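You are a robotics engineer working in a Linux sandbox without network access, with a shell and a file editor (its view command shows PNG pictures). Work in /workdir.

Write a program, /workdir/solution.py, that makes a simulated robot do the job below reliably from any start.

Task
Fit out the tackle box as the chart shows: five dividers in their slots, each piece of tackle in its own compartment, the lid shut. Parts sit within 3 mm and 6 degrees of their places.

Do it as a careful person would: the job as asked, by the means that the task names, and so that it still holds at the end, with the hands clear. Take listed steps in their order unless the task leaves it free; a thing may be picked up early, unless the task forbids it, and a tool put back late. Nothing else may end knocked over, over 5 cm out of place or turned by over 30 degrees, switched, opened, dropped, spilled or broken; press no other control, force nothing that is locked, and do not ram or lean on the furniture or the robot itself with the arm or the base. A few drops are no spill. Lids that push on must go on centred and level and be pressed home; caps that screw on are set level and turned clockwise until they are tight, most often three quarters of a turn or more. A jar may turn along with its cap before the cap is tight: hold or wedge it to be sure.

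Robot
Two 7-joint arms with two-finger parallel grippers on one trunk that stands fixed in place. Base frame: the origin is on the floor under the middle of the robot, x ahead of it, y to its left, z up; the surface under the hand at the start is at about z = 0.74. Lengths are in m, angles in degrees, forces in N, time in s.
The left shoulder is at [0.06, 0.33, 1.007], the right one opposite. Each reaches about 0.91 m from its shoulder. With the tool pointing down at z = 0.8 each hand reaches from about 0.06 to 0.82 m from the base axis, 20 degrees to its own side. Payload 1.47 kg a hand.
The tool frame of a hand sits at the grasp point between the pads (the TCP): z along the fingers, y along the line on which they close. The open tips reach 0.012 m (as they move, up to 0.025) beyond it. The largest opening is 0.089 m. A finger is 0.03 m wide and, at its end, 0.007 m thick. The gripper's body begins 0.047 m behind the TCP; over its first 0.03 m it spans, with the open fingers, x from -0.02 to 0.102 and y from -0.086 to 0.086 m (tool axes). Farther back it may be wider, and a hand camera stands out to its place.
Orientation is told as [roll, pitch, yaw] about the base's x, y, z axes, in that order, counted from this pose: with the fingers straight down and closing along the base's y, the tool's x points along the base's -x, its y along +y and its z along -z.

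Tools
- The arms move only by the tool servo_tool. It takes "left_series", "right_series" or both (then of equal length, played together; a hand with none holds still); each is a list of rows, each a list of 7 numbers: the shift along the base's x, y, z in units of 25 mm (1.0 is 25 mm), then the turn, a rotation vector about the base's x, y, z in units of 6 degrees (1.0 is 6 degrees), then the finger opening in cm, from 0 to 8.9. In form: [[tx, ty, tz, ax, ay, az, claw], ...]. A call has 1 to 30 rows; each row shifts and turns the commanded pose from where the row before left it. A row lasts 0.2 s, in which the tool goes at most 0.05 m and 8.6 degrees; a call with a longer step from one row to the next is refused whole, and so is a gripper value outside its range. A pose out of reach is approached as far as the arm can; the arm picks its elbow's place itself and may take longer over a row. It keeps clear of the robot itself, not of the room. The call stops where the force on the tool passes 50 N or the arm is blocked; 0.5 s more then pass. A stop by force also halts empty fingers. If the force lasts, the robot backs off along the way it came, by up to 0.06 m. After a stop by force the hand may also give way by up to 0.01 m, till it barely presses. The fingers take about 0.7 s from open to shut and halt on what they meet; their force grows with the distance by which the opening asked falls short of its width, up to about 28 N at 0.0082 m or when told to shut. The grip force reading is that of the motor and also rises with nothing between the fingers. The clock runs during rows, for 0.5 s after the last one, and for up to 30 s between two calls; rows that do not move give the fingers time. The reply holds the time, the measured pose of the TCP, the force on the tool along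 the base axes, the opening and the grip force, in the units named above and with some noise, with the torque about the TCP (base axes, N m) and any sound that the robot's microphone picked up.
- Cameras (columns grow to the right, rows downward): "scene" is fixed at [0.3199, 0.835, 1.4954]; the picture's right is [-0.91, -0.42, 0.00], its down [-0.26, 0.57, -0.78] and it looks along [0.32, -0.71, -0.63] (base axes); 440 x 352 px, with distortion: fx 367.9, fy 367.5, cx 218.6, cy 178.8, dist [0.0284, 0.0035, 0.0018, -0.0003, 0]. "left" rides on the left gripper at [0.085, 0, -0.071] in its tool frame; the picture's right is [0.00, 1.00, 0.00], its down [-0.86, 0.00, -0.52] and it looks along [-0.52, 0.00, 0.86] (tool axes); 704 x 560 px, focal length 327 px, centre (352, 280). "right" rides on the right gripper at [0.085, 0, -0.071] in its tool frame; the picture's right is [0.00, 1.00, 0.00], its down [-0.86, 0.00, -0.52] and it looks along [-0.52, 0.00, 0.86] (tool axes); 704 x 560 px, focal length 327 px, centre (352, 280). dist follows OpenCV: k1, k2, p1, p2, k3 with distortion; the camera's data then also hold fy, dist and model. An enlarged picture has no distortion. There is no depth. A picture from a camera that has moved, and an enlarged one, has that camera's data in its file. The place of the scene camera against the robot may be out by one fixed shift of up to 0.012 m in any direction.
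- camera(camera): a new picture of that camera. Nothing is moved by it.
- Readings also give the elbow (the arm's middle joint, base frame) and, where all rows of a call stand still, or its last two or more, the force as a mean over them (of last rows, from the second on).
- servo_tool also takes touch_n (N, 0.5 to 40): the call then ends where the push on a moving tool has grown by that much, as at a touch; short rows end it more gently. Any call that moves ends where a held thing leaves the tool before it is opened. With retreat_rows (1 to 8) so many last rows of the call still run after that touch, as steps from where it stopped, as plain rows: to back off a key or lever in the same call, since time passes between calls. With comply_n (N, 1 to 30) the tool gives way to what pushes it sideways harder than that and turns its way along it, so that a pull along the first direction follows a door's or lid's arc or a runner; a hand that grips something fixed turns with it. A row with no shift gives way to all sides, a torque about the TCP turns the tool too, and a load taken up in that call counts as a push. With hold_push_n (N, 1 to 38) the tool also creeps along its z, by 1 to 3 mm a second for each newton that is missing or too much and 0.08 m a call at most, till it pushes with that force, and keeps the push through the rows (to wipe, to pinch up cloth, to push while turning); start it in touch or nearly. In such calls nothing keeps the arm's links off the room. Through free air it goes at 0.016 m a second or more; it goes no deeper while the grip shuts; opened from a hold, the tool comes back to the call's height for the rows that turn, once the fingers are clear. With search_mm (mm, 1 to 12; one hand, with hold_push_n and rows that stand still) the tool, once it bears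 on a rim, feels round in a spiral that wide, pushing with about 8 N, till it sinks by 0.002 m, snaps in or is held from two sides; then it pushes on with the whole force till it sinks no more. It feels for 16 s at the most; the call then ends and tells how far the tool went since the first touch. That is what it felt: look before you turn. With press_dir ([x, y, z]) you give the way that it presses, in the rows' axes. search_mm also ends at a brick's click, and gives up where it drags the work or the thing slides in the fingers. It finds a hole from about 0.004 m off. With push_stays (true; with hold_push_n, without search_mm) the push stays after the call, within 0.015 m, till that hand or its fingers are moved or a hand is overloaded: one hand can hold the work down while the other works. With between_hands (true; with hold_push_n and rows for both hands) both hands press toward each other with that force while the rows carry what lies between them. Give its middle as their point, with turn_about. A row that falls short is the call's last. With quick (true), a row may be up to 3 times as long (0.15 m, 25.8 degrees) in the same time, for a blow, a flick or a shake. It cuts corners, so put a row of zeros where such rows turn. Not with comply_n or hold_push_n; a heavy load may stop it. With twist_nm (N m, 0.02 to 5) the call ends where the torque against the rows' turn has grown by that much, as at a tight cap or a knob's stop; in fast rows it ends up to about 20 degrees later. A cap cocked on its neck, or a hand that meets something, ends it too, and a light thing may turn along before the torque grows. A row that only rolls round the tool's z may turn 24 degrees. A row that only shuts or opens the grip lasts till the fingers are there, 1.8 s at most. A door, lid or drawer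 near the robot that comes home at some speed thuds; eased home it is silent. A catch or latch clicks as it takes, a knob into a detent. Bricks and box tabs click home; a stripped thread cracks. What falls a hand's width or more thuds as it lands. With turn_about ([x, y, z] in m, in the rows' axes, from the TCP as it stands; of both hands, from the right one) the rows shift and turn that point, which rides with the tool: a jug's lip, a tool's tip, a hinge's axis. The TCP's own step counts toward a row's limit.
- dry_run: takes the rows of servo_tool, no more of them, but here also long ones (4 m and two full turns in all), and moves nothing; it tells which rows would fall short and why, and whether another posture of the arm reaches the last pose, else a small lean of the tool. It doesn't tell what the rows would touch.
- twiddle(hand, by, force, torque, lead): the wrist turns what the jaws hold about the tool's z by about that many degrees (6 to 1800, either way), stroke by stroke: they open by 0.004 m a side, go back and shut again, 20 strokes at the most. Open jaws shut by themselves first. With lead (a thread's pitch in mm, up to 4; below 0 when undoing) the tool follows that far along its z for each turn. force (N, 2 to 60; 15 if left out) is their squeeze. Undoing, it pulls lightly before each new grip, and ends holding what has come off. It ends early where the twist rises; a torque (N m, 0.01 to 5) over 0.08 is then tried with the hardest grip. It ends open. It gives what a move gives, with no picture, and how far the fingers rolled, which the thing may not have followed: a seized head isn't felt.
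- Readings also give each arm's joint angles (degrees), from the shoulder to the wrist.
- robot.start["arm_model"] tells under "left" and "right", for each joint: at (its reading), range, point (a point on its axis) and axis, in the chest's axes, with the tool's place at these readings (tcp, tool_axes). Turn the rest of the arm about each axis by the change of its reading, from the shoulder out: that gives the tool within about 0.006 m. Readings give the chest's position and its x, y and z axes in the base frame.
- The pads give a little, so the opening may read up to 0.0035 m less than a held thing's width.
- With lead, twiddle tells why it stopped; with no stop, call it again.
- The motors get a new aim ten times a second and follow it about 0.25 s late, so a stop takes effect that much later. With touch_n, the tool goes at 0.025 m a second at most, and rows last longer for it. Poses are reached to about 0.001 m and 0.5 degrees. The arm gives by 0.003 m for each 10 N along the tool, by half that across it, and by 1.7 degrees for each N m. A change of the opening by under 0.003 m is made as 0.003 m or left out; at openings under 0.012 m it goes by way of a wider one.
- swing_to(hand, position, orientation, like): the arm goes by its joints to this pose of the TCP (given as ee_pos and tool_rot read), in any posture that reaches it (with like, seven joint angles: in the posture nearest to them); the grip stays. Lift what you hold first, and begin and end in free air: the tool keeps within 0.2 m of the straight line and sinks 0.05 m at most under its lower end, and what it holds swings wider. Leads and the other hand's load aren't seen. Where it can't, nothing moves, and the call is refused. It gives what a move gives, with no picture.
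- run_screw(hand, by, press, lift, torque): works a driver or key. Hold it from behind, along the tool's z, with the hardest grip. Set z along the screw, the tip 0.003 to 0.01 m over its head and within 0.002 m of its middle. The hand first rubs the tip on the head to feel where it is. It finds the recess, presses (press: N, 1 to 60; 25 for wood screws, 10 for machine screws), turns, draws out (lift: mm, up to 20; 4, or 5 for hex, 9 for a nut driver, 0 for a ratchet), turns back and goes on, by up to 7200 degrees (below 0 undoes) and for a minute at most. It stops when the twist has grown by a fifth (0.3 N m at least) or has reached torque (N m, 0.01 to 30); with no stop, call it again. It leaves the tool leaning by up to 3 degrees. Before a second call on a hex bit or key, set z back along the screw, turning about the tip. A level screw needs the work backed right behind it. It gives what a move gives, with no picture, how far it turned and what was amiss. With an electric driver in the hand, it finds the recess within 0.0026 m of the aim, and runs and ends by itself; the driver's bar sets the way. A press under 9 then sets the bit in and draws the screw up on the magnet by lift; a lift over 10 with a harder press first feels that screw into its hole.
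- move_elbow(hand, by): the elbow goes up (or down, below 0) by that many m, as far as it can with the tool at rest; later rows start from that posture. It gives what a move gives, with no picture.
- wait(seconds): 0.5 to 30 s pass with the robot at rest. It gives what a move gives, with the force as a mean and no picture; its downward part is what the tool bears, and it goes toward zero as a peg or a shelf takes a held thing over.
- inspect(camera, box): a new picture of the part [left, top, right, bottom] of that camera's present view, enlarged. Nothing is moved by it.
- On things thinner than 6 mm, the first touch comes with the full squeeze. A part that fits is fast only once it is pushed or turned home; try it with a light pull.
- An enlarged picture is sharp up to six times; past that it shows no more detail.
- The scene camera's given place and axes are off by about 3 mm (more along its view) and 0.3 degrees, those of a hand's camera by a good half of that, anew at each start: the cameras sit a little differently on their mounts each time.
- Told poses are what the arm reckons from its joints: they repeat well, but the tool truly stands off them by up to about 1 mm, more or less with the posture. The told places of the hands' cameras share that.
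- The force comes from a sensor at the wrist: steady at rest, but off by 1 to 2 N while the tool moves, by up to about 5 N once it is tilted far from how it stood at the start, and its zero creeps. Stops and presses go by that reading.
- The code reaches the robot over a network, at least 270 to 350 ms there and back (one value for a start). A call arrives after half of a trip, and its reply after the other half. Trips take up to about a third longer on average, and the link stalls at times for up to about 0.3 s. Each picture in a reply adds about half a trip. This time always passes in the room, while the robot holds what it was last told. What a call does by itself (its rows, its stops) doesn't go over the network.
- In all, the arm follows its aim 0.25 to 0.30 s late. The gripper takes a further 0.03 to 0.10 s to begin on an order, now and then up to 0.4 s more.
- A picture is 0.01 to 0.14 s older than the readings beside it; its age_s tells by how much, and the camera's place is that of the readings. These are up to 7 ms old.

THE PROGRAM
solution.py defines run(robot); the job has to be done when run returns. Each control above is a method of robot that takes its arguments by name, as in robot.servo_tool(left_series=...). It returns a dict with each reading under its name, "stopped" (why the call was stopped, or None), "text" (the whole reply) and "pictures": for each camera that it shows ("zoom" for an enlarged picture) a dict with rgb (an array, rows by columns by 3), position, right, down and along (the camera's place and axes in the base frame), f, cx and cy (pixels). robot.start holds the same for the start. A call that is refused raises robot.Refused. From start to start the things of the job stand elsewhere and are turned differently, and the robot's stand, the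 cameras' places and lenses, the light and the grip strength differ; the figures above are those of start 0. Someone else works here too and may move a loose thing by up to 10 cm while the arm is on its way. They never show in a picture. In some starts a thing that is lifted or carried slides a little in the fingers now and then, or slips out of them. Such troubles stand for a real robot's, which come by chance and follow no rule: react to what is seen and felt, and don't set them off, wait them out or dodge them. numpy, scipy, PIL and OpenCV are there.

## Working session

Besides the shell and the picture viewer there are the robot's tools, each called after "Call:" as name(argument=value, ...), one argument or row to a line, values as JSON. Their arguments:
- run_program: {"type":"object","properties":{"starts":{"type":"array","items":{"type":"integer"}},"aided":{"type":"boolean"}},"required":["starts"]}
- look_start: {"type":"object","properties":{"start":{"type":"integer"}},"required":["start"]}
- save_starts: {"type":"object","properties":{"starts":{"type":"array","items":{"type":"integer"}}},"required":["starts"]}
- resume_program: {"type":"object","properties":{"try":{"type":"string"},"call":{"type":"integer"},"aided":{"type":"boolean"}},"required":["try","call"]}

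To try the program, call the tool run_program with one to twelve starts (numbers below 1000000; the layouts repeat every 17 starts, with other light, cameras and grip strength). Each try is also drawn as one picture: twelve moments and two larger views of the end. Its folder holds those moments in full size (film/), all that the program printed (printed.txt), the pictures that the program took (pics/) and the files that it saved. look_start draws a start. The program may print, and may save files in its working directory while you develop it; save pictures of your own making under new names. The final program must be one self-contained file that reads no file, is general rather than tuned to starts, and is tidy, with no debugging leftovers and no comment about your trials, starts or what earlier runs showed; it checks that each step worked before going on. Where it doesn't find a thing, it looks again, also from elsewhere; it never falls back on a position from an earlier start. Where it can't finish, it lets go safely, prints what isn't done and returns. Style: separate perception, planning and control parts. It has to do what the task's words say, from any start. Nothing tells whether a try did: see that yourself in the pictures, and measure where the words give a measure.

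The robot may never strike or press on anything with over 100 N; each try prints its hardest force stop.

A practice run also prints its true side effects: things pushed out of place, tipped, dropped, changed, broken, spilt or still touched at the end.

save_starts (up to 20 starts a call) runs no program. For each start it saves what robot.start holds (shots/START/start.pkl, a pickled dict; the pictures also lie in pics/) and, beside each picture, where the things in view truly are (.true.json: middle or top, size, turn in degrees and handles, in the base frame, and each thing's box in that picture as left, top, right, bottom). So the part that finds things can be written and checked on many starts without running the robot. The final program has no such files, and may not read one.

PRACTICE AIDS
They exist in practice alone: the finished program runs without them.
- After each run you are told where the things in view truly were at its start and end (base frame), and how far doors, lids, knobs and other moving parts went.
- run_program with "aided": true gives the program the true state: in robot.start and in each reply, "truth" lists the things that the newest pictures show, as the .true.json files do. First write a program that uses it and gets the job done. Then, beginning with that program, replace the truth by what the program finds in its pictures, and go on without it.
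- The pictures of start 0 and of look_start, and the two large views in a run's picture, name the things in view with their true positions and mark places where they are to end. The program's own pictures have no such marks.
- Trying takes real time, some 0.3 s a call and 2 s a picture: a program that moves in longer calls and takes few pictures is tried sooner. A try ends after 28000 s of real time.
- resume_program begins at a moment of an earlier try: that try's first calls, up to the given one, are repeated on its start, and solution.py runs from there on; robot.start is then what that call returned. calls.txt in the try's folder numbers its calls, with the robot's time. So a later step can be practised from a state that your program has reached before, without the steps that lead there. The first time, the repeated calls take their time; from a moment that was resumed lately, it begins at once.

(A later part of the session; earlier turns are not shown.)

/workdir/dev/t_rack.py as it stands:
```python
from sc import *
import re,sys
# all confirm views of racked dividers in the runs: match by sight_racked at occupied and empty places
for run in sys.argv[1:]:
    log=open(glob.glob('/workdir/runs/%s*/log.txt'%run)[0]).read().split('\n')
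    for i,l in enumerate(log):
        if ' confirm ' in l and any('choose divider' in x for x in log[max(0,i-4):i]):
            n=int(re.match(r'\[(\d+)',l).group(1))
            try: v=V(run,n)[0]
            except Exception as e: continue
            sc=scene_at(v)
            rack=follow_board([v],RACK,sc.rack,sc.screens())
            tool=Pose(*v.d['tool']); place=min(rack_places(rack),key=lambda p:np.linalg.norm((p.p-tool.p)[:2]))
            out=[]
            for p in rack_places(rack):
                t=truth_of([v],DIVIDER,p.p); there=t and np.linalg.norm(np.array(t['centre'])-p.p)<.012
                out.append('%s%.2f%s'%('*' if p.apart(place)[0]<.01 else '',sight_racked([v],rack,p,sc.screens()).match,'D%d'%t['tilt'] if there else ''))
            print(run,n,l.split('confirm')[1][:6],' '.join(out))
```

```bash
cd /workdir && sed -n 278,290p src/n_scout.py; sed -n 1,80p src/p_handle.py; cat dev/hooks.py; cat dev/build.sh
```

```text
    def in_hand(self, hand):
        """Measures the box, and how the load sits between the fingers; tells whether the load showed clearly."""
        load, tool = hand.load, hand.pose
        views = self.watch(hand, (tool @ load.pose).p, 3.0 if load.kind is DIVIDER else 2.0)
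        seen = sight_held(views, load.kind, tool @ load.pose, tool.R, self.scene.screens())
        held = tool.inverse() @ seen.pose
        hand.load = Load(load.kind, held, hand.gap) if load.kind is DIVIDER else load.slid(held, hand.gap)
        return seen.match > 0.5


class Handler:
    """Picks things up, puts them down and works the lid."""

    def __init__(self, scout):
        self.scout, self.mover, self.rig, self.scene = scout, scout.mover, scout.rig, scout.scene
        self.failed = []

    def choose(self, thing, rests, bearings=()):
        """The best hand, grasp and release for bringing a thing to one of the rests, or None.

        Grasps like one that has failed are left out. With bearings, the other hand is sent to watch the box.
        """
        refused = {hand: [] for hand in self.rig.hands}

        def plans(hand):
            unseen = all(view.side != hand.side for view in thing.views)
            transfers = plan_transfers(hand.reach, thing, rests, self.scene.obstacles(thing))
            for cost, (grasp, release) in islice(transfers, 150):
                if len(refused[hand]) > 7:
                    return
                yield cost + 4 * unseen, hand, grasp, release

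        for _, hand, grasp, release in heapq.merge(*map(plans, self.rig.hands), key=lambda plan: plan[0]):
            if any(is_alike(grasp.tool, tool) for tool in self.failed + refused[hand]):
                continue
            self.mover.unwind(hand)
            self.mover.stand_by(hand, grasp.tool, bearings)
            if hand.can_reach(hand.reach.within(grasp.tool.raised(0.1)), grasp.tool, grasp.tool.raised(0.06),
                              release.tool.raised(0.05), release.tool):
                return hand, grasp, release
            refused[hand].append(grasp.tool)
        return None

    def pick(self, hand, thing, grasp):
        """Takes a thing and lifts it."""
        name, width = thing.kind.name, grasp.load.width
        self.mover.travel(hand, grasp.tool.shifted(-0.065 * grasp.way_in), max(grasp.opening, 0.05))
        planned = thing.pose
        if not self.scout.confirm(hand, thing):
            self.failed.append(grasp.tool)
            raise Setback(f"the {name} has moved")
        tool = thing.pose @ planned.inverse() @ grasp.tool
        hand.grip(grasp.opening)
        stopped = hand.move(tool.shifted(-0.03 * grasp.way_in), touch_n=12) or hand.move(tool, step=0.005, touch_n=6)
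        blocked = stopped and hand.pose.apart(tool)[0] > 0.003
        if not blocked:
            hand.grip(0.0)
        if blocked or not hand.holds(width):
            hand.grip(grasp.opening)
            hand.move(tool.shifted(-0.06 * grasp.way_in), step=0.02)
            thing.views = ()
            self.failed.append(grasp.tool)
            raise Setback(f"the fingers {'were blocked at' if blocked else 'missed'} the {name}")
        hand.load = grasp.load.slid(hand.pose.inverse() @ tool @ grasp.load.pose, hand.gap)
        self.scene.things.remove(thing)
        hand.move(hand.pose.shifted(-0.015 * grasp.way_in), hand.pose.shifted(-0.055 * grasp.way_in), step=0.012)
        hand.check_load()

    def best_release(self, hand, rests, like=None):
        """The best release of the load into one of the rests; with like, the tool is turned about as in that one."""
        load = hand.load
        rests = [rest for rest in rests if like is None or (rest.pose @ load.pose.inverse()).apart(like.tool)[1] < 45]
        for _, release in plan_releases(hand.reach, load, rests, self.scene.obstacles()):
            return release
        raise Setback(f"the {load.kind.name} can't be put down as it sits in the fingers")

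    def bring_to_box(self, hand, release, bearings):
        """Carries the load to over the front lane, and has the other hand check that the box is still there."""
        hover, box = hover_pose(release.tool, hand.load, 0.024), self.scene.box
        depth = box.local(hover.p)[0] - lane_x(0)
        if (depth > 0.03 and not self.scene.is_over_box(hand.pose.p)) or not self.mover.is_posted(hand.other, bearings):
            self.mover.travel(hand, hover.shifted(-depth * box.R[:, 0]))
            self.mover.post(hand.other, bearings)
            self.scout.check_box(hand.other)

    def line_up(self, hand, rests_in, release):
        """Holds the load over its place in the box until measuring both no longer changes the release."""
        release = self.best_release(hand, rests_in(self.scene.box), release)
        for _ in range(4):

# ---- dev hooks
import pickle as _pk, time as _tm, traceback as _tb
_S=dict(n=0,truth={},job=None,t0=_tm.time(),div=[],log=open('log.txt','w'),stops=0)
_KEY={'minnow':'minnow','pencil':'pencil','crank':'crank','popper':'popper','sinker':'sinker','bead tub':'tub','float':'float','leader spool':'spool','divider':'yellow divider'}
def _log(*a):
    print('[%d %.0fs]'%(_S['n'],_S['job'].rig.readings['t'] if _S['job'] else 0),*a,file=_S['log'],flush=True)
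_print=print
def print(*a,**k):
    if 'file' not in k: _print('[%d]'%_S['n'],*[str(x)[:150] for x in a]); _log('PRINT',*a)
    else: _print(*a,**k)
_call=Rig.call
def _c(self,control,**a):
    _S['n']+=1
    if _S['n']==_S.get('limit',1150): raise KeyboardInterrupt
    r=_call(self,control,**a)
    if r.get('truth') and control in('camera','inspect'):
        _S['last']=r['truth']
    extra=[l[:160] for l in r['text'].split('\n') if control=='servo_tool' and not l.startswith(('left_','right_','chest','t:')) and 'joints allow' not in l and l.strip()]
    if extra: _log('  reply',str(extra)[:130])
    if control=='dry_run' and 'fall short' in r['text']: _log('  dry',r['text'][:200].replace('\n',' '))
    if control=='swing_to': _log('unwound',a['hand'],_v(r[a['hand']+'_joint angles']))
    return r
Rig.call=_c
_look=Hand.look
def _l(self,at=None,zoom=1.0):
    v=_look(self,at,zoom); sc=_S['job'].scene; v.n=_S['n']; v.truth=_S.get('last')
    if _S.get('keep',True):
        _pk.dump(dict(pic=dict(rgb=(v.rgb*self.white*255).round().astype(np.uint8),position=v.camera.p,right=v.camera.R[:,0],down=v.camera.R[:,1],along=v.camera.R[:,2],f=v.focal,cx=v.centre[0]+.5,cy=v.centre[1]+.5),white=self.white,hands=[(b.pose.p,b.pose.R,b.half) for b in v.hands],truth=v.truth,box=sc.box and (sc.box.p,sc.box.R),side=self.side,seated=set(sc.seated),things=[(t.kind.name,t.pose.p,t.pose.R,t.match) for t in sc.things],tool=(self.pose.p,self.pose.R),load=self.load and (self.load.kind.name,self.load.pose.p,self.load.pose.R,self.load.width),board=sc.board and (sc.board.p,sc.board.R),rack=sc.rack and (sc.rack.p,sc.rack.R)),open('v%03d.pkl'%v.n,'wb'))
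    return v
Hand.look=_l
def _tr(kind,p):
    c=[t for t in (_S.get('last') or []) if _KEY[kind.name] in t['name']]
    return min(c,key=lambda t:np.linalg.norm(np.array(t['centre'])-p)) if c else None
def _v(a): return ','.join('%.0f'%x for x in a)
def _err(kind,pose):
    t=_tr(kind,pose.p); tilt=angle_between(pose.R[:,2],UP)
    if not t: return 'at %s y%.0f t%.0f'%(_v(pose.p*1000),pose.yaw,tilt)
    return 'err %s yaw %.0f tilt %.0f/%s'%(_v((pose.p-t['centre'])*1000),wrap(pose.yaw-t['yaw']-(90 if kind is DIVIDER else 180),180 if kind is DIVIDER else 360) if kind.form!='round' else 0,tilt,t['tilt'])
def _wrap(cls,name,after=None,before=None):
    f=getattr(cls,name); static=isinstance(cls.__dict__[name],staticmethod)
    def g(*a,**k):
        if before: before(*a,**k)
        t=_tm.time(); r=f(*a,**k); _S['dt']=_tm.time()-t
        if after: after(r,*a,**k)
        return r
    setattr(cls,name,staticmethod(g) if static else g)
def _t(p): return '%s y%.0f l%.0f'%(_v(p.p*1000),lean_and_yaw(p.R)[1],angle_between(p.R[:,2],-UP))
def _inbox(s,t):
    if t.kind is DIVIDER or not s.scene.is_over_box(t.pose.p): return ''
    c=s.scene.chart.compartments[t.kind]; return 'OFF %s y%.0f'%(_v((s.scene.box.local(t.pose.p)-c.middle)[:2]*1000),wrap(t.pose.yaw-s.scene.box.yaw-90))
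_wrap(Scout,'inspect',lambda r,s,t:_log('inspect',r,t.kind.name,'m%.2f'%t.match,_err(t.kind,t.pose),_inbox(s,t),[v.n for v in t.views]))
_wrap(Scout,'confirm',lambda r,s,h,t:_log('confirm',r,'m%.2f %s'%(t.match,_err(t.kind,t.pose))))
_wrap(Scout,'in_hand',lambda r,s,h:_log('in_hand',r,_err(h.load.kind,h.pose@h.load.pose),'moved %.1fmm %.1fdeg'%(1000*_S['held'].apart(h.load.pose)[0],_S['held'].apart(h.load.pose)[1]),'gap',h.gap),lambda s,h:_S.update(held=h.load.pose))
_wrap(Scout,'survey',lambda r,s,h,k,w=False:_log('survey',h.side,w,' '.join('%s %.2f'%(t.kind.name[:3],t.match) for t in s.scene.things if t.kind in k),'board',s.scene.board and _v(s.scene.board.p*1000),'rack',s.scene.rack and _v(s.scene.rack.p*1000)))
_wrap(Scout,'calibrate',lambda r,s,h:_log('cal',h.side,h.mount_error.p.round(4),turn_vector(h.mount_error.R).round(2),s.scene.box.p.round(4),round(s.scene.box.yaw,1)))
_wrap(Scout,'read_chart',lambda r,s:_log('chart',s.scene.chart.slots,[(c.lane,c.left,c.head) for c in s.scene.chart.compartments.values()]))
_wrap(Scout,'check_slot',lambda r,s,sl,v=None:_log('slot',sl,sl in s.scene.seated,_err(DIVIDER,divider_seat(s.scene.box,*sl))))
_wrap(Handler,'choose',lambda r,s,t,re,b=():_log('choose',t.kind.name,'%.0fs'%_S['dt'],r and '%s %s open %.0f/%.1f -> %s drop %.0f shift %.0f'%(r[0].side,_t(r[1].tool),1000*r[1].opening,1000*r[1].load.width,_t(r[2].tool),1000*r[2].drop,1000*np.linalg.norm(r[2].shift))))
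_wrap(Handler,'pick',lambda r,s,h,t,g:_log('picked gap',h.gap))
_wrap(Handler,'drag',lambda r,s,h,t,g:(print if r else _log)('drag',t.kind.name,r,len(g),_t(h.pose),'%.0fs'%_S['dt']))
_wrap(Handler,'put_on_table',lambda r,s,h,t:print('set down',s.scene.things[-1].kind.name,_v(s.scene.things[-1].pose.p*1000)))
_wrap(Handler,'let_go',None,lambda s,h,o,d:_log('let go',_t(h.pose),'drop %.0f'%(1000*d),'F',h.reading('ft_force')))
_gr=Hand.grip
def _g(self,gap):
    g=self.gap; _gr(self,gap)
    if _S.get('letting'): _log('   grip',g,'ask %.4f'%gap,'->',self.gap)
Hand.grip=_g
_wrap(Handler,'let_go',lambda r,s,h,o,d:(_S.update(letting=0),_log('   lifted F',h.reading('ft_force'))),lambda *a:_S.update(letting=1))
_wrap(Scout,'look_at_lid',lambda r,s:_log('lid',s.scene.lid,[t.get('now') for t in _S.get('last') or [] if 'lid' in t['name']]))
_mb=Scene.move_box
def _m(self,box):
    if self.box is not None and self.box.apart(box)[0]>0.006: print('box moved',_v((box.p-self.box.p)*1000))
    _mb(self,box)
Scene.move_box=_m
_att=Job.attempt
def _a(self,step,*a):
    def g(*a):
        try: return step(*a)
        except (ValueError,cv2.error): _print(_tb.format_exc()[-700:]); raise
    return _att(self,g,*a)
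Job.attempt=_a
def _verdict(job):
    T={}
    for cam in ('scene','left','right'):
        for t in job.rig.call('camera',camera=cam).get('truth') or []: T[t['name'],str(t['centre'])]=t
    T=list(T.values()); b=[t for t in T if t['name']=='tackle box']
    if not b: return
    box=level_pose(*b[0]['centre'][:2],RIM_Z,b[0]['yaw']+90); out=[]
    for k,c in job.scene.chart.compartments.items():
        for t in T:
            if _KEY[k.name] in t['name']:
                d=(box.local(t['centre'])-c.middle)*1000; out.append('%s %.0f,%.0f,%.0f%s t%d'%(k.name[:3],d[0],d[1],d[2]+33-1000*k.half[2],' y%d'%wrap(t['yaw']+180-box.yaw-90) if k.form=='long' else '',t['tilt']))
    _print('END',' | '.join(out),'lid',[t['now'] for t in T if 'lid' in t['name']])
def _main(job): job.do()
def run(robot):
    job=_S['job']=Job(robot)
    try:
        _main(job)
    except (Exception,KeyboardInterrupt): _print(_tb.format_exc()[-900:])
    finally:
        if job.scene.chart: _verdict(job)
        job.finish()
        _print('calls',_S['n'],'t',job.rig.readings['t'],'real %.0f'%(_tm.time()-_S['t0']))
#!/bin/bash
# build.sh [extra files]: library -> dev/lib.py ; library + extra -> solution.py
cd /workdir; cat src/*.py > dev/lib.py
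if [ "$1" == "lib" ]; then exit; fi
cat src/*.py "$@" > solution.py
```

```bash
cd /workdir && (time python3 dev/t_seat.py 031_start20 031_start21 031_start22 031_start23 031_start24 032_start25 032_start26 033_start27 033_start29 036_start35 036_start37 036_start49) 2>&1 | cut -c1-900; python3 dev/t_rack.py 031_start21 031_start23 032_start25 033_start29 036_start35 036_start37 036_start49 | cut -c1-110
```

```text
Counter({(True, True): 369, (False, False): 153})
[]

real	2m34.551s
user	4m41.689s
sys	0m3.494s
031_start21 44  True  *0.81D0 0.90D0 0.87D0 0.86D0 0.85D0
031_start21 65  True  0.00 *0.75D0 0.89D0 0.87D0 0.86D0
031_start21 84  True  0.20 0.00 *0.71D0 0.90D0 0.87D0
031_start21 117  True  0.13 0.00 0.00 *0.83D0 0.89D0
031_start21 138  True  0.06 0.12 0.00 0.01 *0.76D0
031_start23 44  True  *0.84D0 0.88D0 0.88D0 0.86D0 0.85D0
031_start23 65  True  0.00 *0.86D0 0.88D0 0.87D0 0.86D0
031_start23 84  True  0.01 0.00 *0.80D0 0.89D0 0.88D0
031_start23 105  True  0.05 0.00 0.00 *0.82D0 0.88D0
031_start23 126  True  0.00 0.02 0.00 0.00 *0.83D0
032_start25 47  True  *0.60D0 0.86D0 0.87D0 0.86D0 0.85D0
032_start25 68  True  0.04 *0.70D0 0.88D0 0.86D0 0.82D0
032_start25 87  True  0.14 0.05 *0.81D0 0.87D0 0.88D0
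032_start25 108  True  0.11 0.06 0.07 *0.71D0 0.89D0
032_start25 129  True  0.05 0.07 0.07 0.06 *0.71D0
033_start29 47  True  *0.82D0 0.87D0 0.86D0 0.85D0 0.86D0
033_start29 91  True  *0.63D0 0.88D0 0.88D0 0.86D0 0.86D0
033_start29 112  True  0.00 *0.76D0 0.88D0 0.86D0 0.86D0
033_start29 131  True  0.00 0.02 *0.73D0 0.89D0 0.85D0
033_start29 152  True  0.01 0.01 0.02 *0.84D0 0.88D0
033_start29 169  True  0.08 0.00 0.07 *0.74D0 0.88D0
033_start29 190  True  0.04 0.12 0.01 0.03 *0.76D0
033_start29 232  True  *0.00 0.00 0.00 0.00 0.00
033_start29 254  True  *0.00 0.00 0.00 0.00 0.00
036_start35 48  True  *0.83D0 0.89D0 0.86D0 0.82D0 0.83D0
036_start35 69  True  0.01 *0.84D0 0.89D0 0.85D0 0.82D0
036_start35 88  True  0.00 0.03 *0.69D0 0.89D0 0.87D0
036_start35 109  True  0.01 0.08 0.00 *0.86D0 0.90D0
036_start35 130  True  0.03 0.02 0.21 0.00 *0.72D0
036_start37 48  True  *0.82D0 0.86D0 0.87D0 0.85D0 0.85D0
036_start37 69  True  0.00 *0.88D10 0.80D10 0.88D9 0.86D7
036_start37 83  True  0.00 *0.75D0 0.81D10 0.86D9 0.86D0
036_start37 97  True  0.00 *0.81D0 0.87D0 0.86D0 0.86D0
036_start37 116  True  0.07 0.00 *0.67D0 0.88D0 0.87D0
036_start37 137  True  0.01 0.02 0.00 *0.87D0 0.89D0
036_start37 158  True  0.01 0.03 0.00 0.00 *0.74D0
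036_start37 172  True  0.01 0.04 0.00 0.00 *0.53D25
036_start49 47  True  *0.79D0 0.88D0 0.88D0 0.81D0 0.82D0
036_start49 68  True  0.08 *0.72D0 0.90D0 0.87D0 0.86D0
036_start49 82  True  0.08 *0.82D0 0.89D0 0.88D0 0.86D0
036_start49 96  True  0.07 *0.76D0 0.90D0 0.87D0 0.86D0
036_start49 115  True  0.07 0.07 *0.80D0 0.88D0 0.88D0
036_start49 153  True  *0.00 0.00 0.00 0.00D0 0.00D0
036_start49 180  True  0.13 0.00 0.10 *0.82D0 0.90D0
036_start49 201  True  0.05 0.01 0.04 0.08 *0.85D0
```

```bash
cd /workdir && dev/build.sh dev/hooks.py && python3 -c "import ast;ast.parse(open('solution.py').read())" && df -h /workdir | tail -1 && du -sh runs
```

```text
/dev/vda        252G   13G   69G  16% /
11G	runs
```

Call:
run_program(
  starts=[102,104,106,107,108,109,114,115],
  aided=false,
)

```text
start 102: the program ran to its end; ended at 865 s after 450 calls; force stops 0; side effects: none; picture: runs/037_start102/film.png
truly, at the start (base frame, m): tackle box middle [0.63, 0.005, 0.758], turned -94.0 degrees; yellow divider middle [0.643, 0.327, 0.767], turned -82.0 degrees; yellow divider middle [0.648, 0.287, 0.767], turned -82.0 degrees; yellow divider middle [0.654, 0.248, 0.767], turned -82.0 degrees; yellow divider middle [0.659, 0.208, 0.767], turned -82.0 degrees; yellow divider middle [0.665, 0.169, 0.767], turned -82.0 degrees; green minnow lure middle [0.466, -0.227, 0.749], turned -89.0 degrees; pink pencil lure middle [0.59, -0.235, 0.76], turned -90.0 degrees; orange crank lure middle [0.58, -0.354, 0.76], turned -90.0 degrees; red popper lure middle [0.588, -0.42, 0.748], turned -178.0 degrees; bell sinker middle [0.633, -0.355, 0.763], turned -90.0 degrees; purple bead tub middle [0.515, -0.374, 0.763], turned 89.0 degrees; white float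 middle [0.76, -0.193, 0.748], turned 115.0 degrees; blue leader spool middle [0.687, -0.174, 0.76], turned 151.0 degrees; tackle box lid middle [0.765, -0.005, 0.847], turned to 125.0 degrees (shut 0.0, open 125.0); divider board middle [0.654, 0.248, 0.75], turned -82.0 degrees
truly, at the end (base frame, m): tackle box middle [0.626, 0.005, 0.758], turned -93.0 degrees; yellow divider middle [0.576, 0.083, 0.759], turned -93.0 degrees; yellow divider middle [0.628, 0.043, 0.759], turned -93.0 degrees; yellow divider middle [0.68, 0.002, 0.759], turned 87.0 degrees; yellow divider middle [0.57, -0.029, 0.759], turned -93.0 degrees; yellow divider middle [0.621, -0.07, 0.759], turned 87.0 degrees; green minnow lure middle [0.684, 0.061, 0.753], turned -95.0 degrees; pink pencil lure middle [0.678, -0.053, 0.752], turned -94.0 degrees; orange crank lure middle [0.63, 0.08, 0.752], turned -96.0 degrees; red popper lure middle [0.625, -0.011, 0.752], turned -93.0 degrees; purple bead tub middle [0.576, 0.102, 0.755], turned 42.0 degrees; white float middle [0.573, 0.023, 0.752], turned -93.0 degrees; blue leader spool middle [0.567, -0.069, 0.752], turned 57.0 degrees; tackle board middle [0.615, -0.285, 0.75], turned -90.0 degrees; divider board middle [0.654, 0.25, 0.75], turned -82.0 degrees
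truly, parts that move: tackle box lid turns from 0 (shut) to 125 (open) degrees: 125 at the start, -0 to 125 on the way, -0 at the end
[384] drag float True 1 574,13,837 y86 l0 8s
[450] The tackle box is fitted out and shut.
calls 450 t 865.1 real 614

start 104: the program ran to its end; ended at 919 s after 455 calls; force stops 0; side effects: none; picture: runs/037_start104/film.png
truly, at the start (base frame, m): tackle box middle [0.518, 0.013, 0.758], turned -85.0 degrees; yellow divider middle [0.523, 0.347, 0.767], turned -101.0 degrees; yellow divider middle [0.515, 0.308, 0.767], turned -101.0 degrees; yellow divider middle [0.508, 0.269, 0.767], turned -101.0 degrees; yellow divider middle [0.5, 0.229, 0.767], turned -101.0 degrees; yellow divider middle [0.493, 0.19, 0.767], turned -101.0 degrees; green minnow lure middle [0.434, -0.44, 0.748], turned 11.0 degrees; pink pencil lure middle [0.49, -0.235, 0.76], turned -90.0 degrees; orange crank lure middle [0.48, -0.354, 0.76], turned -90.0 degrees; red popper lure middle [0.379, -0.087, 0.748], turned -86.0 degrees; bell sinker middle [0.533, -0.355, 0.763], turned -90.0 degrees; purple bead tub middle [0.43, -0.183, 0.763], turned -149.0 degrees; white float middle [0.67, -0.182, 0.748], turned 26.0 degrees; blue leader spool middle [0.598, -0.442, 0.748], turned -54.0 degrees; tackle board middle [0.515, -0.285, 0.75], turned -90.0 degrees; tackle box lid middle [0.652, 0.024, 0.847], turned to 125.0 degrees (shut 0.0, open 125.0)
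truly, at the end (base frame, m): tackle box middle [0.514, 0.012, 0.758], turned -85.0 degrees; yellow divider middle [0.453, 0.082, 0.759], turned -85.0 degrees; yellow divider middle [0.51, 0.05, 0.759], turned -85.0 degrees; yellow divider middle [0.568, 0.017, 0.759], turned 96.0 degrees; yellow divider middle [0.464, -0.03, 0.759], turned -85.0 degrees; yellow divider middle [0.521, -0.063, 0.759], turned -85.0 degrees; green minnow lure middle [0.562, 0.076, 0.752], turned -84.0 degrees; pink pencil lure middle [0.573, -0.04, 0.752], turned -85.0 degrees; orange crank lure middle [0.507, 0.086, 0.752], turned -92.0 degrees; red popper lure middle [0.515, -0.006, 0.752], turned -85.0 degrees; purple bead tub middle [0.45, 0.102, 0.755], turned 175.0 degrees; white float middle [0.458, 0.026, 0.752], turned -85.0 degrees; blue leader spool middle [0.466, -0.068, 0.752], turned 160.0 degrees; tackle board middle [0.515, -0.285, 0.75], turned -90.0 degrees; divider board middle [0.509, 0.273, 0.75], turned -102.0 degrees; chart middle [0.752, 0.371, 0.873], turned -91.0 degrees
truly, parts that move: tackle box lid turns from 0 (shut) to 125 (open) degrees: 125 at the start, -0 to 125 on the way, -0 at the end
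[164] Setback: the fingers missed the minnow.
[455] The tackle box is fitted out and shut.
calls 455 t 918.6 real 616

start 106: the program ran to its end; ended at 1289 s after 627 calls; force stops 0; side effects: none; picture: runs/037_start106/film.png
truly, at the start (base frame, m): tackle box middle [0.533, 0.057, 0.758], turned -84.0 degrees; yellow divider middle [0.515, 0.396, 0.767], turned -103.0 degrees; yellow divider middle [0.506, 0.357, 0.767], turned -103.0 degrees; yellow divider middle [0.497, 0.318, 0.767], turned -103.0 degrees; yellow divider middle [0.488, 0.279, 0.767], turned -103.0 degrees; yellow divider middle [0.479, 0.24, 0.767], turned -103.0 degrees; green minnow lure middle [0.459, -0.401, 0.748], turned 147.0 degrees; pink pencil lure middle [0.49, -0.185, 0.76], turned -90.0 degrees; orange crank lure middle [0.48, -0.304, 0.76], turned -90.0 degrees; red popper lure middle [0.381, -0.097, 0.748], turned -162.0 degrees; bell sinker middle [0.533, -0.305, 0.763], turned -90.0 degrees; purple bead tub middle [0.585, -0.088, 0.753], turned -180.0 degrees; white float middle [0.589, -0.193, 0.76], turned -65.0 degrees; blue leader spool middle [0.663, -0.143, 0.748], turned -11.0 degrees; tackle board middle [0.515, -0.235, 0.75], turned -90.0 degrees; tackle box lid middle [0.667, 0.071, 0.847], turned to 125.0 degrees (shut 0.0, open 125.0)
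truly, at the end (base frame, m): tackle box middle [0.533, 0.055, 0.758], turned -86.0 degrees; yellow divider middle [0.474, 0.127, 0.759], turned -86.0 degrees; yellow divider middle [0.531, 0.093, 0.759], turned -86.0 degrees; yellow divider middle [0.587, 0.059, 0.759], turned 94.0 degrees; yellow divider middle [0.482, 0.014, 0.759], turned -86.0 degrees; yellow divider middle [0.538, -0.02, 0.759], turned -86.0 degrees; green minnow lure middle [0.584, 0.119, 0.752], turned -89.0 degrees; pink pencil lure middle [0.591, 0.005, 0.752], turned -86.0 degrees; orange crank lure middle [0.527, 0.133, 0.752], turned -84.0 degrees; red popper lure middle [0.535, 0.036, 0.752], turned -87.0 degrees; purple bead tub middle [0.472, 0.145, 0.755], turned -5.0 degrees; white float middle [0.478, 0.071, 0.752], turned -87.0 degrees; blue leader spool middle [0.484, -0.025, 0.752], turned 157.0 degrees; divider board middle [0.498, 0.323, 0.75], turned -103.0 degrees; tackle board middle [0.515, -0.235, 0.75], turned -90.0 degrees
truly, parts that move: tackle box lid turns from 0 (shut) to 125 (open) degrees: 125 at the start, -0 to 125 on the way, -0 at the end
[141] Setback: the divider slipped out.
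[167] drag divider True 12 472,144,825 y180 l0 5s
[187] drag divider True 11 477,116,825 y-0 l0 6s
[215] set down divider 401,50,741
[236] set down divider 399,49,756
[286] Setback: the minnow slipped out.
[528] Setback: the bead tub has moved.
[548] set down bead tub 400,40,755
[627] The tackle box is fitted out and shut.
calls 627 t 1289.1 real 818

start 107: the program ran to its end; ended at 876 s after 444 calls; force stops 0; side effects: none; picture: runs/037_start107/film.png
truly, at the start (base frame, m): tackle box middle [0.492, 0.032, 0.758], turned -88.0 degrees; yellow divider middle [0.441, 0.376, 0.767], turned -65.0 degrees; yellow divider middle [0.457, 0.339, 0.767], turned -65.0 degrees; yellow divider middle [0.474, 0.303, 0.767], turned -65.0 degrees; yellow divider middle [0.49, 0.267, 0.767], turned -65.0 degrees; yellow divider middle [0.507, 0.23, 0.767], turned -65.0 degrees; green minnow lure middle [0.367, -0.247, 0.76], turned 93.0 degrees; pink pencil lure middle [0.44, -0.185, 0.76], turned -90.0 degrees; orange crank lure middle [0.43, -0.304, 0.76], turned -90.0 degrees; red popper lure middle [0.345, -0.351, 0.758], turned -6.0 degrees; bell sinker middle [0.483, -0.305, 0.763], turned -90.0 degrees; purple bead tub middle [0.516, -0.396, 0.751], turned 0.0 degrees; white float middle [0.554, -0.316, 0.76], turned 60.0 degrees; blue leader spool middle [0.353, -0.074, 0.748], turned -169.0 degrees; tackle box lid middle [0.627, 0.037, 0.847], turned to 125.0 degrees (shut 0.0, open 125.0); tackle board middle [0.465, -0.235, 0.75], turned -90.0 degrees
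truly, at the end (base frame, m): tackle box middle [0.484, 0.03, 0.758], turned -88.0 degrees; yellow divider middle [0.427, 0.104, 0.759], turned -88.0 degrees; yellow divider middle [0.483, 0.068, 0.759], turned -88.0 degrees; yellow divider middle [0.538, 0.032, 0.759], turned 92.0 degrees; yellow divider middle [0.431, -0.01, 0.759], turned -88.0 degrees; yellow divider middle [0.487, -0.045, 0.759], turned -88.0 degrees; green minnow lure middle [0.535, 0.09, 0.752], turned -88.0 degrees; pink pencil lure middle [0.542, -0.025, 0.752], turned -88.0 degrees; orange crank lure middle [0.481, 0.105, 0.752], turned -84.0 degrees; red popper lure middle [0.484, 0.01, 0.752], turned -89.0 degrees; purple bead tub middle [0.425, 0.123, 0.755], turned -44.0 degrees; white float middle [0.429, 0.047, 0.752], turned -88.0 degrees; blue leader spool middle [0.431, -0.049, 0.752], turned 27.0 degrees; divider board middle [0.474, 0.303, 0.75], turned -66.0 degrees; tackle board middle [0.465, -0.235, 0.75], turned -90.0 degrees; chart middle [0.719, 0.392, 0.873], turned -77.0 degrees
truly, parts that move: tackle box lid turns from 0 (shut) to 125 (open) degrees: 125 at the start, -0 to 125 on the way, -0 at the end
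[444] The tackle box is fitted out and shut.
calls 444 t 875.4 real 580

start 108: the program ran to its end; ended at 1226 s after 584 calls; force stops 0; side effects: none; picture: runs/037_start108/film.png
truly, at the start (base frame, m): tackle box middle [0.619, -0.033, 0.758], turned -103.0 degrees; yellow divider middle [0.615, 0.3, 0.767], turned -90.0 degrees; yellow divider middle [0.615, 0.26, 0.767], turned -90.0 degrees; yellow divider middle [0.615, 0.22, 0.767], turned -90.0 degrees; yellow divider middle [0.615, 0.18, 0.767], turned -90.0 degrees; yellow divider middle [0.615, 0.14, 0.767], turned -90.0 degrees; green minnow lure middle [0.466, -0.295, 0.748], turned 48.0 degrees; pink pencil lure middle [0.59, -0.285, 0.76], turned -90.0 degrees; orange crank lure middle [0.58, -0.404, 0.76], turned -90.0 degrees; red popper lure middle [0.787, -0.246, 0.748], turned 145.0 degrees; bell sinker middle [0.633, -0.405, 0.763], turned -90.0 degrees; purple bead tub middle [0.524, -0.481, 0.753], turned 10.0 degrees; white float middle [0.72, -0.282, 0.76], turned 90.0 degrees; blue leader spool middle [0.58, -0.484, 0.748], turned -54.0 degrees; tackle board middle [0.615, -0.335, 0.75], turned -90.0 degrees; tackle box lid middle [0.75, -0.064, 0.847], turned to 125.0 degrees (shut 0.0, open 125.0)
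truly, at the end (base frame, m): tackle box middle [0.616, -0.033, 0.758], turned -103.0 degrees; yellow divider middle [0.58, 0.052, 0.759], turned -103.0 degrees; yellow divider middle [0.625, 0.004, 0.759], turned -102.0 degrees; yellow divider middle [0.669, -0.045, 0.759], turned 77.0 degrees; yellow divider middle [0.556, -0.058, 0.759], turned -103.0 degrees; yellow divider middle [0.6, -0.107, 0.759], turned -103.0 degrees; green minnow lure middle [0.682, 0.012, 0.752], turned -101.0 degrees; pink pencil lure middle [0.656, -0.1, 0.752], turned -102.0 degrees; orange crank lure middle [0.634, 0.045, 0.752], turned -103.0 degrees; red popper lure middle [0.611, -0.051, 0.752], turned -101.0 degrees; bell sinker middle [0.595, -0.127, 0.755], turned 86.0 degrees; purple bead tub middle [0.584, 0.071, 0.755], turned -171.0 degrees; white float middle [0.567, -0.003, 0.752], turned -103.0 degrees; blue leader spool middle [0.547, -0.096, 0.752], turned -128.0 degrees; tackle board middle [0.615, -0.335, 0.75], turned -90.0 degrees; divider board middle [0.615, 0.221, 0.75], turned -90.0 degrees
truly, parts that move: tackle box lid turns from 0 (shut) to 125 (open) degrees: 125 at the start, -0 to 125 on the way, -0 at the end
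[98] Setback: the divider can't be put down as it sits in the fingers.
[103] set down divider 490,1,756
[108] box moved 3,-2,5
[213] Setback: the fingers missed the pencil.
[260] drag pencil True 1 655,-103,835 y77 l0 8s
[421] set down minnow 480,-10,748
[468] set down popper 479,-10,748
[517] set down bead tub 480,-10,756
[584] The tackle box is fitted out and shut.
calls 584 t 1225.4 real 797

start 109: the program ran to its end; ended at 872 s after 442 calls; force stops 0; side effects: none; picture: runs/037_start109/film.png
truly, at the start (base frame, m): tackle box middle [0.539, -0.085, 0.758], turned -88.0 degrees; yellow divider middle [0.56, 0.242, 0.767], turned -107.0 degrees; yellow divider middle [0.548, 0.203, 0.767], turned -107.0 degrees; yellow divider middle [0.536, 0.165, 0.767], turned -107.0 degrees; yellow divider middle [0.525, 0.127, 0.767], turned -107.0 degrees; yellow divider middle [0.513, 0.089, 0.767], turned -107.0 degrees; green minnow lure middle [0.408, -0.071, 0.748], turned 75.0 degrees; pink pencil lure middle [0.49, -0.335, 0.76], turned -90.0 degrees; orange crank lure middle [0.48, -0.454, 0.76], turned -90.0 degrees; red popper lure middle [0.697, -0.265, 0.748], turned 74.0 degrees; bell sinker middle [0.533, -0.455, 0.763], turned -90.0 degrees; purple bead tub middle [0.362, -0.337, 0.751], turned -42.0 degrees; white float middle [0.409, -0.254, 0.748], turned 4.0 degrees; blue leader spool middle [0.644, -0.415, 0.754], turned 34.0 degrees; divider board middle [0.536, 0.165, 0.75], turned -107.0 degrees; tackle box lid middle [0.673, -0.08, 0.847], turned to 125.0 degrees (shut 0.0, open 125.0)
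truly, at the end (base frame, m): tackle box middle [0.53, -0.085, 0.758], turned -88.0 degrees; yellow divider middle [0.473, -0.012, 0.759], turned -88.0 degrees; yellow divider middle [0.529, -0.048, 0.759], turned -88.0 degrees; yellow divider middle [0.584, -0.083, 0.759], turned 92.0 degrees; yellow divider middle [0.477, -0.125, 0.759], turned -88.0 degrees; yellow divider middle [0.532, -0.161, 0.759], turned -88.0 degrees; green minnow lure middle [0.581, -0.026, 0.752], turned -87.0 degrees; pink pencil lure middle [0.587, -0.14, 0.752], turned -88.0 degrees; orange crank lure middle [0.527, -0.011, 0.752], turned -90.0 degrees; red popper lure middle [0.53, -0.102, 0.752], turned -86.0 degrees; purple bead tub middle [0.471, 0.007, 0.755], turned -83.0 degrees; white float middle [0.474, -0.069, 0.752], turned -88.0 degrees; blue leader spool middle [0.479, -0.164, 0.752], turned 19.0 degrees; tackle board middle [0.515, -0.385, 0.75], turned -90.0 degrees; divider board middle [0.537, 0.168, 0.75], turned -107.0 degrees
truly, parts that move: tackle box lid turns from 0 (shut) to 125 (open) degrees: 125 at the start, -0 to 125 on the way, -0 at the end
[442] The tackle box is fitted out and shut.
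calls 442 t 872.1 real 570

start 114: the program ran to its end; ended at 1427 s after 652 calls; force stops 0; side effects: none; picture: runs/037_start114/film.png
truly, at the start (base frame, m): tackle box middle [0.57, 0.017, 0.758], turned -93.0 degrees; yellow divider middle [0.566, 0.338, 0.767], turned -92.0 degrees; yellow divider middle [0.564, 0.298, 0.767], turned -92.0 degrees; yellow divider middle [0.563, 0.258, 0.767], turned -92.0 degrees; yellow divider middle [0.561, 0.218, 0.767], turned -92.0 degrees; yellow divider middle [0.56, 0.178, 0.767], turned -92.0 degrees; green minnow lure middle [0.723, -0.165, 0.748], turned -32.0 degrees; pink pencil lure middle [0.54, -0.235, 0.76], turned -90.0 degrees; orange crank lure middle [0.53, -0.354, 0.76], turned -90.0 degrees; red popper lure middle [0.709, -0.313, 0.748], turned 81.0 degrees; bell sinker middle [0.583, -0.355, 0.763], turned -90.0 degrees; purple bead tub middle [0.411, -0.241, 0.751], turned 105.0 degrees; white float middle [0.434, -0.383, 0.751], turned -175.0 degrees; blue leader spool middle [0.624, -0.426, 0.748], turned 40.0 degrees; tackle board middle [0.565, -0.285, 0.75], turned -90.0 degrees; tackle box lid middle [0.705, 0.01, 0.847], turned to 125.0 degrees (shut 0.0, open 125.0)
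truly, at the end (base frame, m): tackle box middle [0.566, 0.017, 0.758], turned -93.0 degrees; yellow divider middle [0.516, 0.095, 0.759], turned -93.0 degrees; yellow divider middle [0.568, 0.055, 0.759], turned -93.0 degrees; yellow divider middle [0.621, 0.014, 0.759], turned 88.0 degrees; yellow divider middle [0.51, -0.018, 0.759], turned -93.0 degrees; yellow divider middle [0.563, -0.059, 0.759], turned -93.0 degrees; green minnow lure middle [0.624, 0.072, 0.752], turned -94.0 degrees; pink pencil lure middle [0.622, -0.042, 0.752], turned -96.0 degrees; orange crank lure middle [0.57, 0.093, 0.752], turned -94.0 degrees; red popper lure middle [0.567, -0.001, 0.753], turned -95.0 degrees; purple bead tub middle [0.516, 0.115, 0.755], turned -118.0 degrees; white float middle [0.513, 0.042, 0.752], turned -91.0 degrees; blue leader spool middle [0.509, -0.056, 0.752], turned 113.0 degrees; tackle board middle [0.565, -0.285, 0.75], turned -90.0 degrees; divider board middle [0.563, 0.257, 0.75], turned -92.0 degrees
truly, parts that move: tackle box lid turns from 0 (shut) to 125 (open) degrees: 125 at the start, -0 to 125 on the way, -0 at the end
[195] Setback: the pencil slipped out.
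[208] drag pencil True 16 533,-17,866 y70 l0 7s
[222] drag pencil True 18 505,-43,851 y-110 l0 11s
[237] Setback: the pencil slipped out.
[250] drag pencil True 18 514,-51,858 y-159 l0 8s
[259] Setback: the pencil has moved.
[269] Setback: the pencil has moved.
[278] Setback: the pencil has moved.
[290] Setback: the pencil has moved.
[310] set down pencil 430,20,751
[397] Setback: the popper slipped out.
[564] set down bead tub 430,20,753
[582] set down bead tub 430,20,756
[652] The tackle box is fitted out and shut.
calls 652 t 1426.5 real 955

start 115: the program ran to its end; ended at 908 s after 461 calls; force stops 0; side effects: none; picture: runs/037_start115/film.png
truly, at the start (base frame, m): tackle box middle [0.635, 0.07, 0.758], turned -99.0 degrees; yellow divider middle [0.624, 0.396, 0.767], turned -89.0 degrees; yellow divider middle [0.624, 0.356, 0.767], turned -89.0 degrees; yellow divider middle [0.625, 0.316, 0.767], turned -89.0 degrees; yellow divider middle [0.625, 0.276, 0.767], turned -89.0 degrees; yellow divider middle [0.625, 0.236, 0.767], turned -89.0 degrees; green minnow lure middle [0.473, -0.232, 0.748], turned -120.0 degrees; pink pencil lure middle [0.588, -0.162, 0.76], turned -89.0 degrees; orange crank lure middle [0.579, -0.281, 0.76], turned -89.0 degrees; red popper lure middle [0.456, -0.044, 0.748], turned 119.0 degrees; bell sinker middle [0.632, -0.281, 0.763], turned -89.0 degrees; purple bead tub middle [0.702, -0.224, 0.763], turned -108.0 degrees; white float middle [0.709, -0.352, 0.748], turned -145.0 degrees; blue leader spool middle [0.518, -0.333, 0.758], turned 172.0 degrees; tackle board middle [0.614, -0.212, 0.75], turned -89.0 degrees; tackle box lid middle [0.768, 0.05, 0.847], turned to 125.0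 degrees (shut 0.0, open 125.0)
truly, at the end (base frame, m): tackle box middle [0.633, 0.072, 0.758], turned -98.0 degrees; yellow divider middle [0.59, 0.154, 0.759], turned -99.0 degrees; yellow divider middle [0.638, 0.109, 0.759], turned -99.0 degrees; yellow divider middle [0.686, 0.064, 0.759], turned 82.0 degrees; yellow divider middle [0.574, 0.042, 0.759], turned -98.0 degrees; yellow divider middle [0.622, -0.003, 0.759], turned -99.0 degrees; green minnow lure middle [0.696, 0.124, 0.752], turned -99.0 degrees; pink pencil lure middle [0.68, 0.009, 0.752], turned -98.0 degrees; orange crank lure middle [0.645, 0.146, 0.752], turned -99.0 degrees; red popper lure middle [0.631, 0.054, 0.752], turned -100.0 degrees; purple bead tub middle [0.594, 0.173, 0.755], turned 71.0 degrees; white float middle [0.583, 0.099, 0.752], turned -97.0 degrees; blue leader spool middle [0.569, 0.004, 0.752], turned -108.0 degrees; divider board middle [0.625, 0.321, 0.75], turned -89.0 degrees; tackle board middle [0.614, -0.212, 0.75], turned -89.0 degrees
truly, parts that move: tackle box lid turns from 0 (shut) to 125 (open) degrees: 125 at the start, -0 to 125 on the way, -0 at the end
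[266] drag crank True 1 641,152,836 y82 l0 7s
[461] The tackle box is fitted out and shut.
calls 461 t 907.8 real 591
```

```bash
cd /workdir; ls runs/037_start114 | grep -v pkl; ls runs/037_start114/film; ls runs/037_start114/pics | tail -4; cat runs/037_start114/printed.txt | tail -3; tail -5 runs/037_start114/calls.txt | cut -c1-200; grep -h "OFF" runs/037_start114/log.txt | cut -c1-120 | tail -22
```

```text
calls.txt
film
film.png
log.txt
pics
printed.txt
solution.py
00_0s.png
01_40s.png
02_108s.png
03_179s.png
04_254s.png
05_355s.png
06_494s.png
07_687s.png
08_897s.png
09_1123s.png
10_1315s.png
11_1427s.png
704_left.json
704_left.png
705_right.json
705_right.png
[582] set down bead tub 430,20,756
[652] The tackle box is fitted out and shut.
calls 652 t 1426.5 real 955
648 1406.3 s camera
649 1413.4 s servo_tool
650 1416.5 s servo_tool
651 1423.4 s servo_tool
652 1426.5 s servo_tool
[178 355s] inspect True minnow m0.83 at 628,72,751 y87 t0 OFF 4,1 y-1 [175, 178]
[201 401s] inspect True pencil m0.78 at 520,-54,761 y70 t20 OFF -99,-16 y-17 [198, 201]
[214 430s] inspect True pencil m0.80 at 517,-51,762 y70 t22 OFF -102,-12 y-17 [211, 214]
[228 463s] inspect True pencil m0.86 at 514,-52,773 y61 t21 OFF -105,-14 y-26 [225, 228]
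[243 497s] inspect True pencil m0.82 at 507,-51,752 y65 t0 OFF -113,-13 y-22 [240, 243]
[256 524s] inspect True pencil m0.80 at 507,-48,752 y-114 t0 OFF -113,-11 y159 [253, 256]
[265 548s] inspect True pencil m0.77 at 510,-53,752 y58 t0 OFF -109,-16 y-29 [262, 265]
[275 574s] inspect True pencil m0.81 at 506,-50,752 y65 t0 OFF -113,-13 y-22 [272, 275]
[285 605s] inspect True pencil m0.76 at 510,-53,759 y-125 t17 OFF -109,-15 y147 [281, 285]
[297 639s] inspect True pencil m0.76 at 510,-54,759 y-125 t17 OFF -109,-16 y147 [293, 297]
[342 736s] inspect True pencil m0.86 at 622,-40,752 y83 t0 OFF 4,2 y-4 [339, 342]
[374 795s] inspect True crank m0.83 at 573,92,752 y88 t0 OFF 1,-1 y1 [370, 374]
[426 904s] inspect True popper m0.89 at 568,-5,752 y85 t0 OFF 2,-3 y-3 [423, 426]
[458 964s] inspect True sinker m0.75 at 563,-77,755 y88 t0 OFF 0,2 y1 [454, 458]
[509 1080s] inspect True float m0.79 at 514,40,751 y89 t7 OFF -0,2 y1 [505, 509]
[542 1153s] inspect True leader spool m0.86 at 510,-56,752 y-1 t0 OFF 1,1 y-89 [538, 542]
[620 1341s] inspect True bead tub m0.77 at 518,117,755 y88 t0 OFF -0,3 y1 [617, 620]
```

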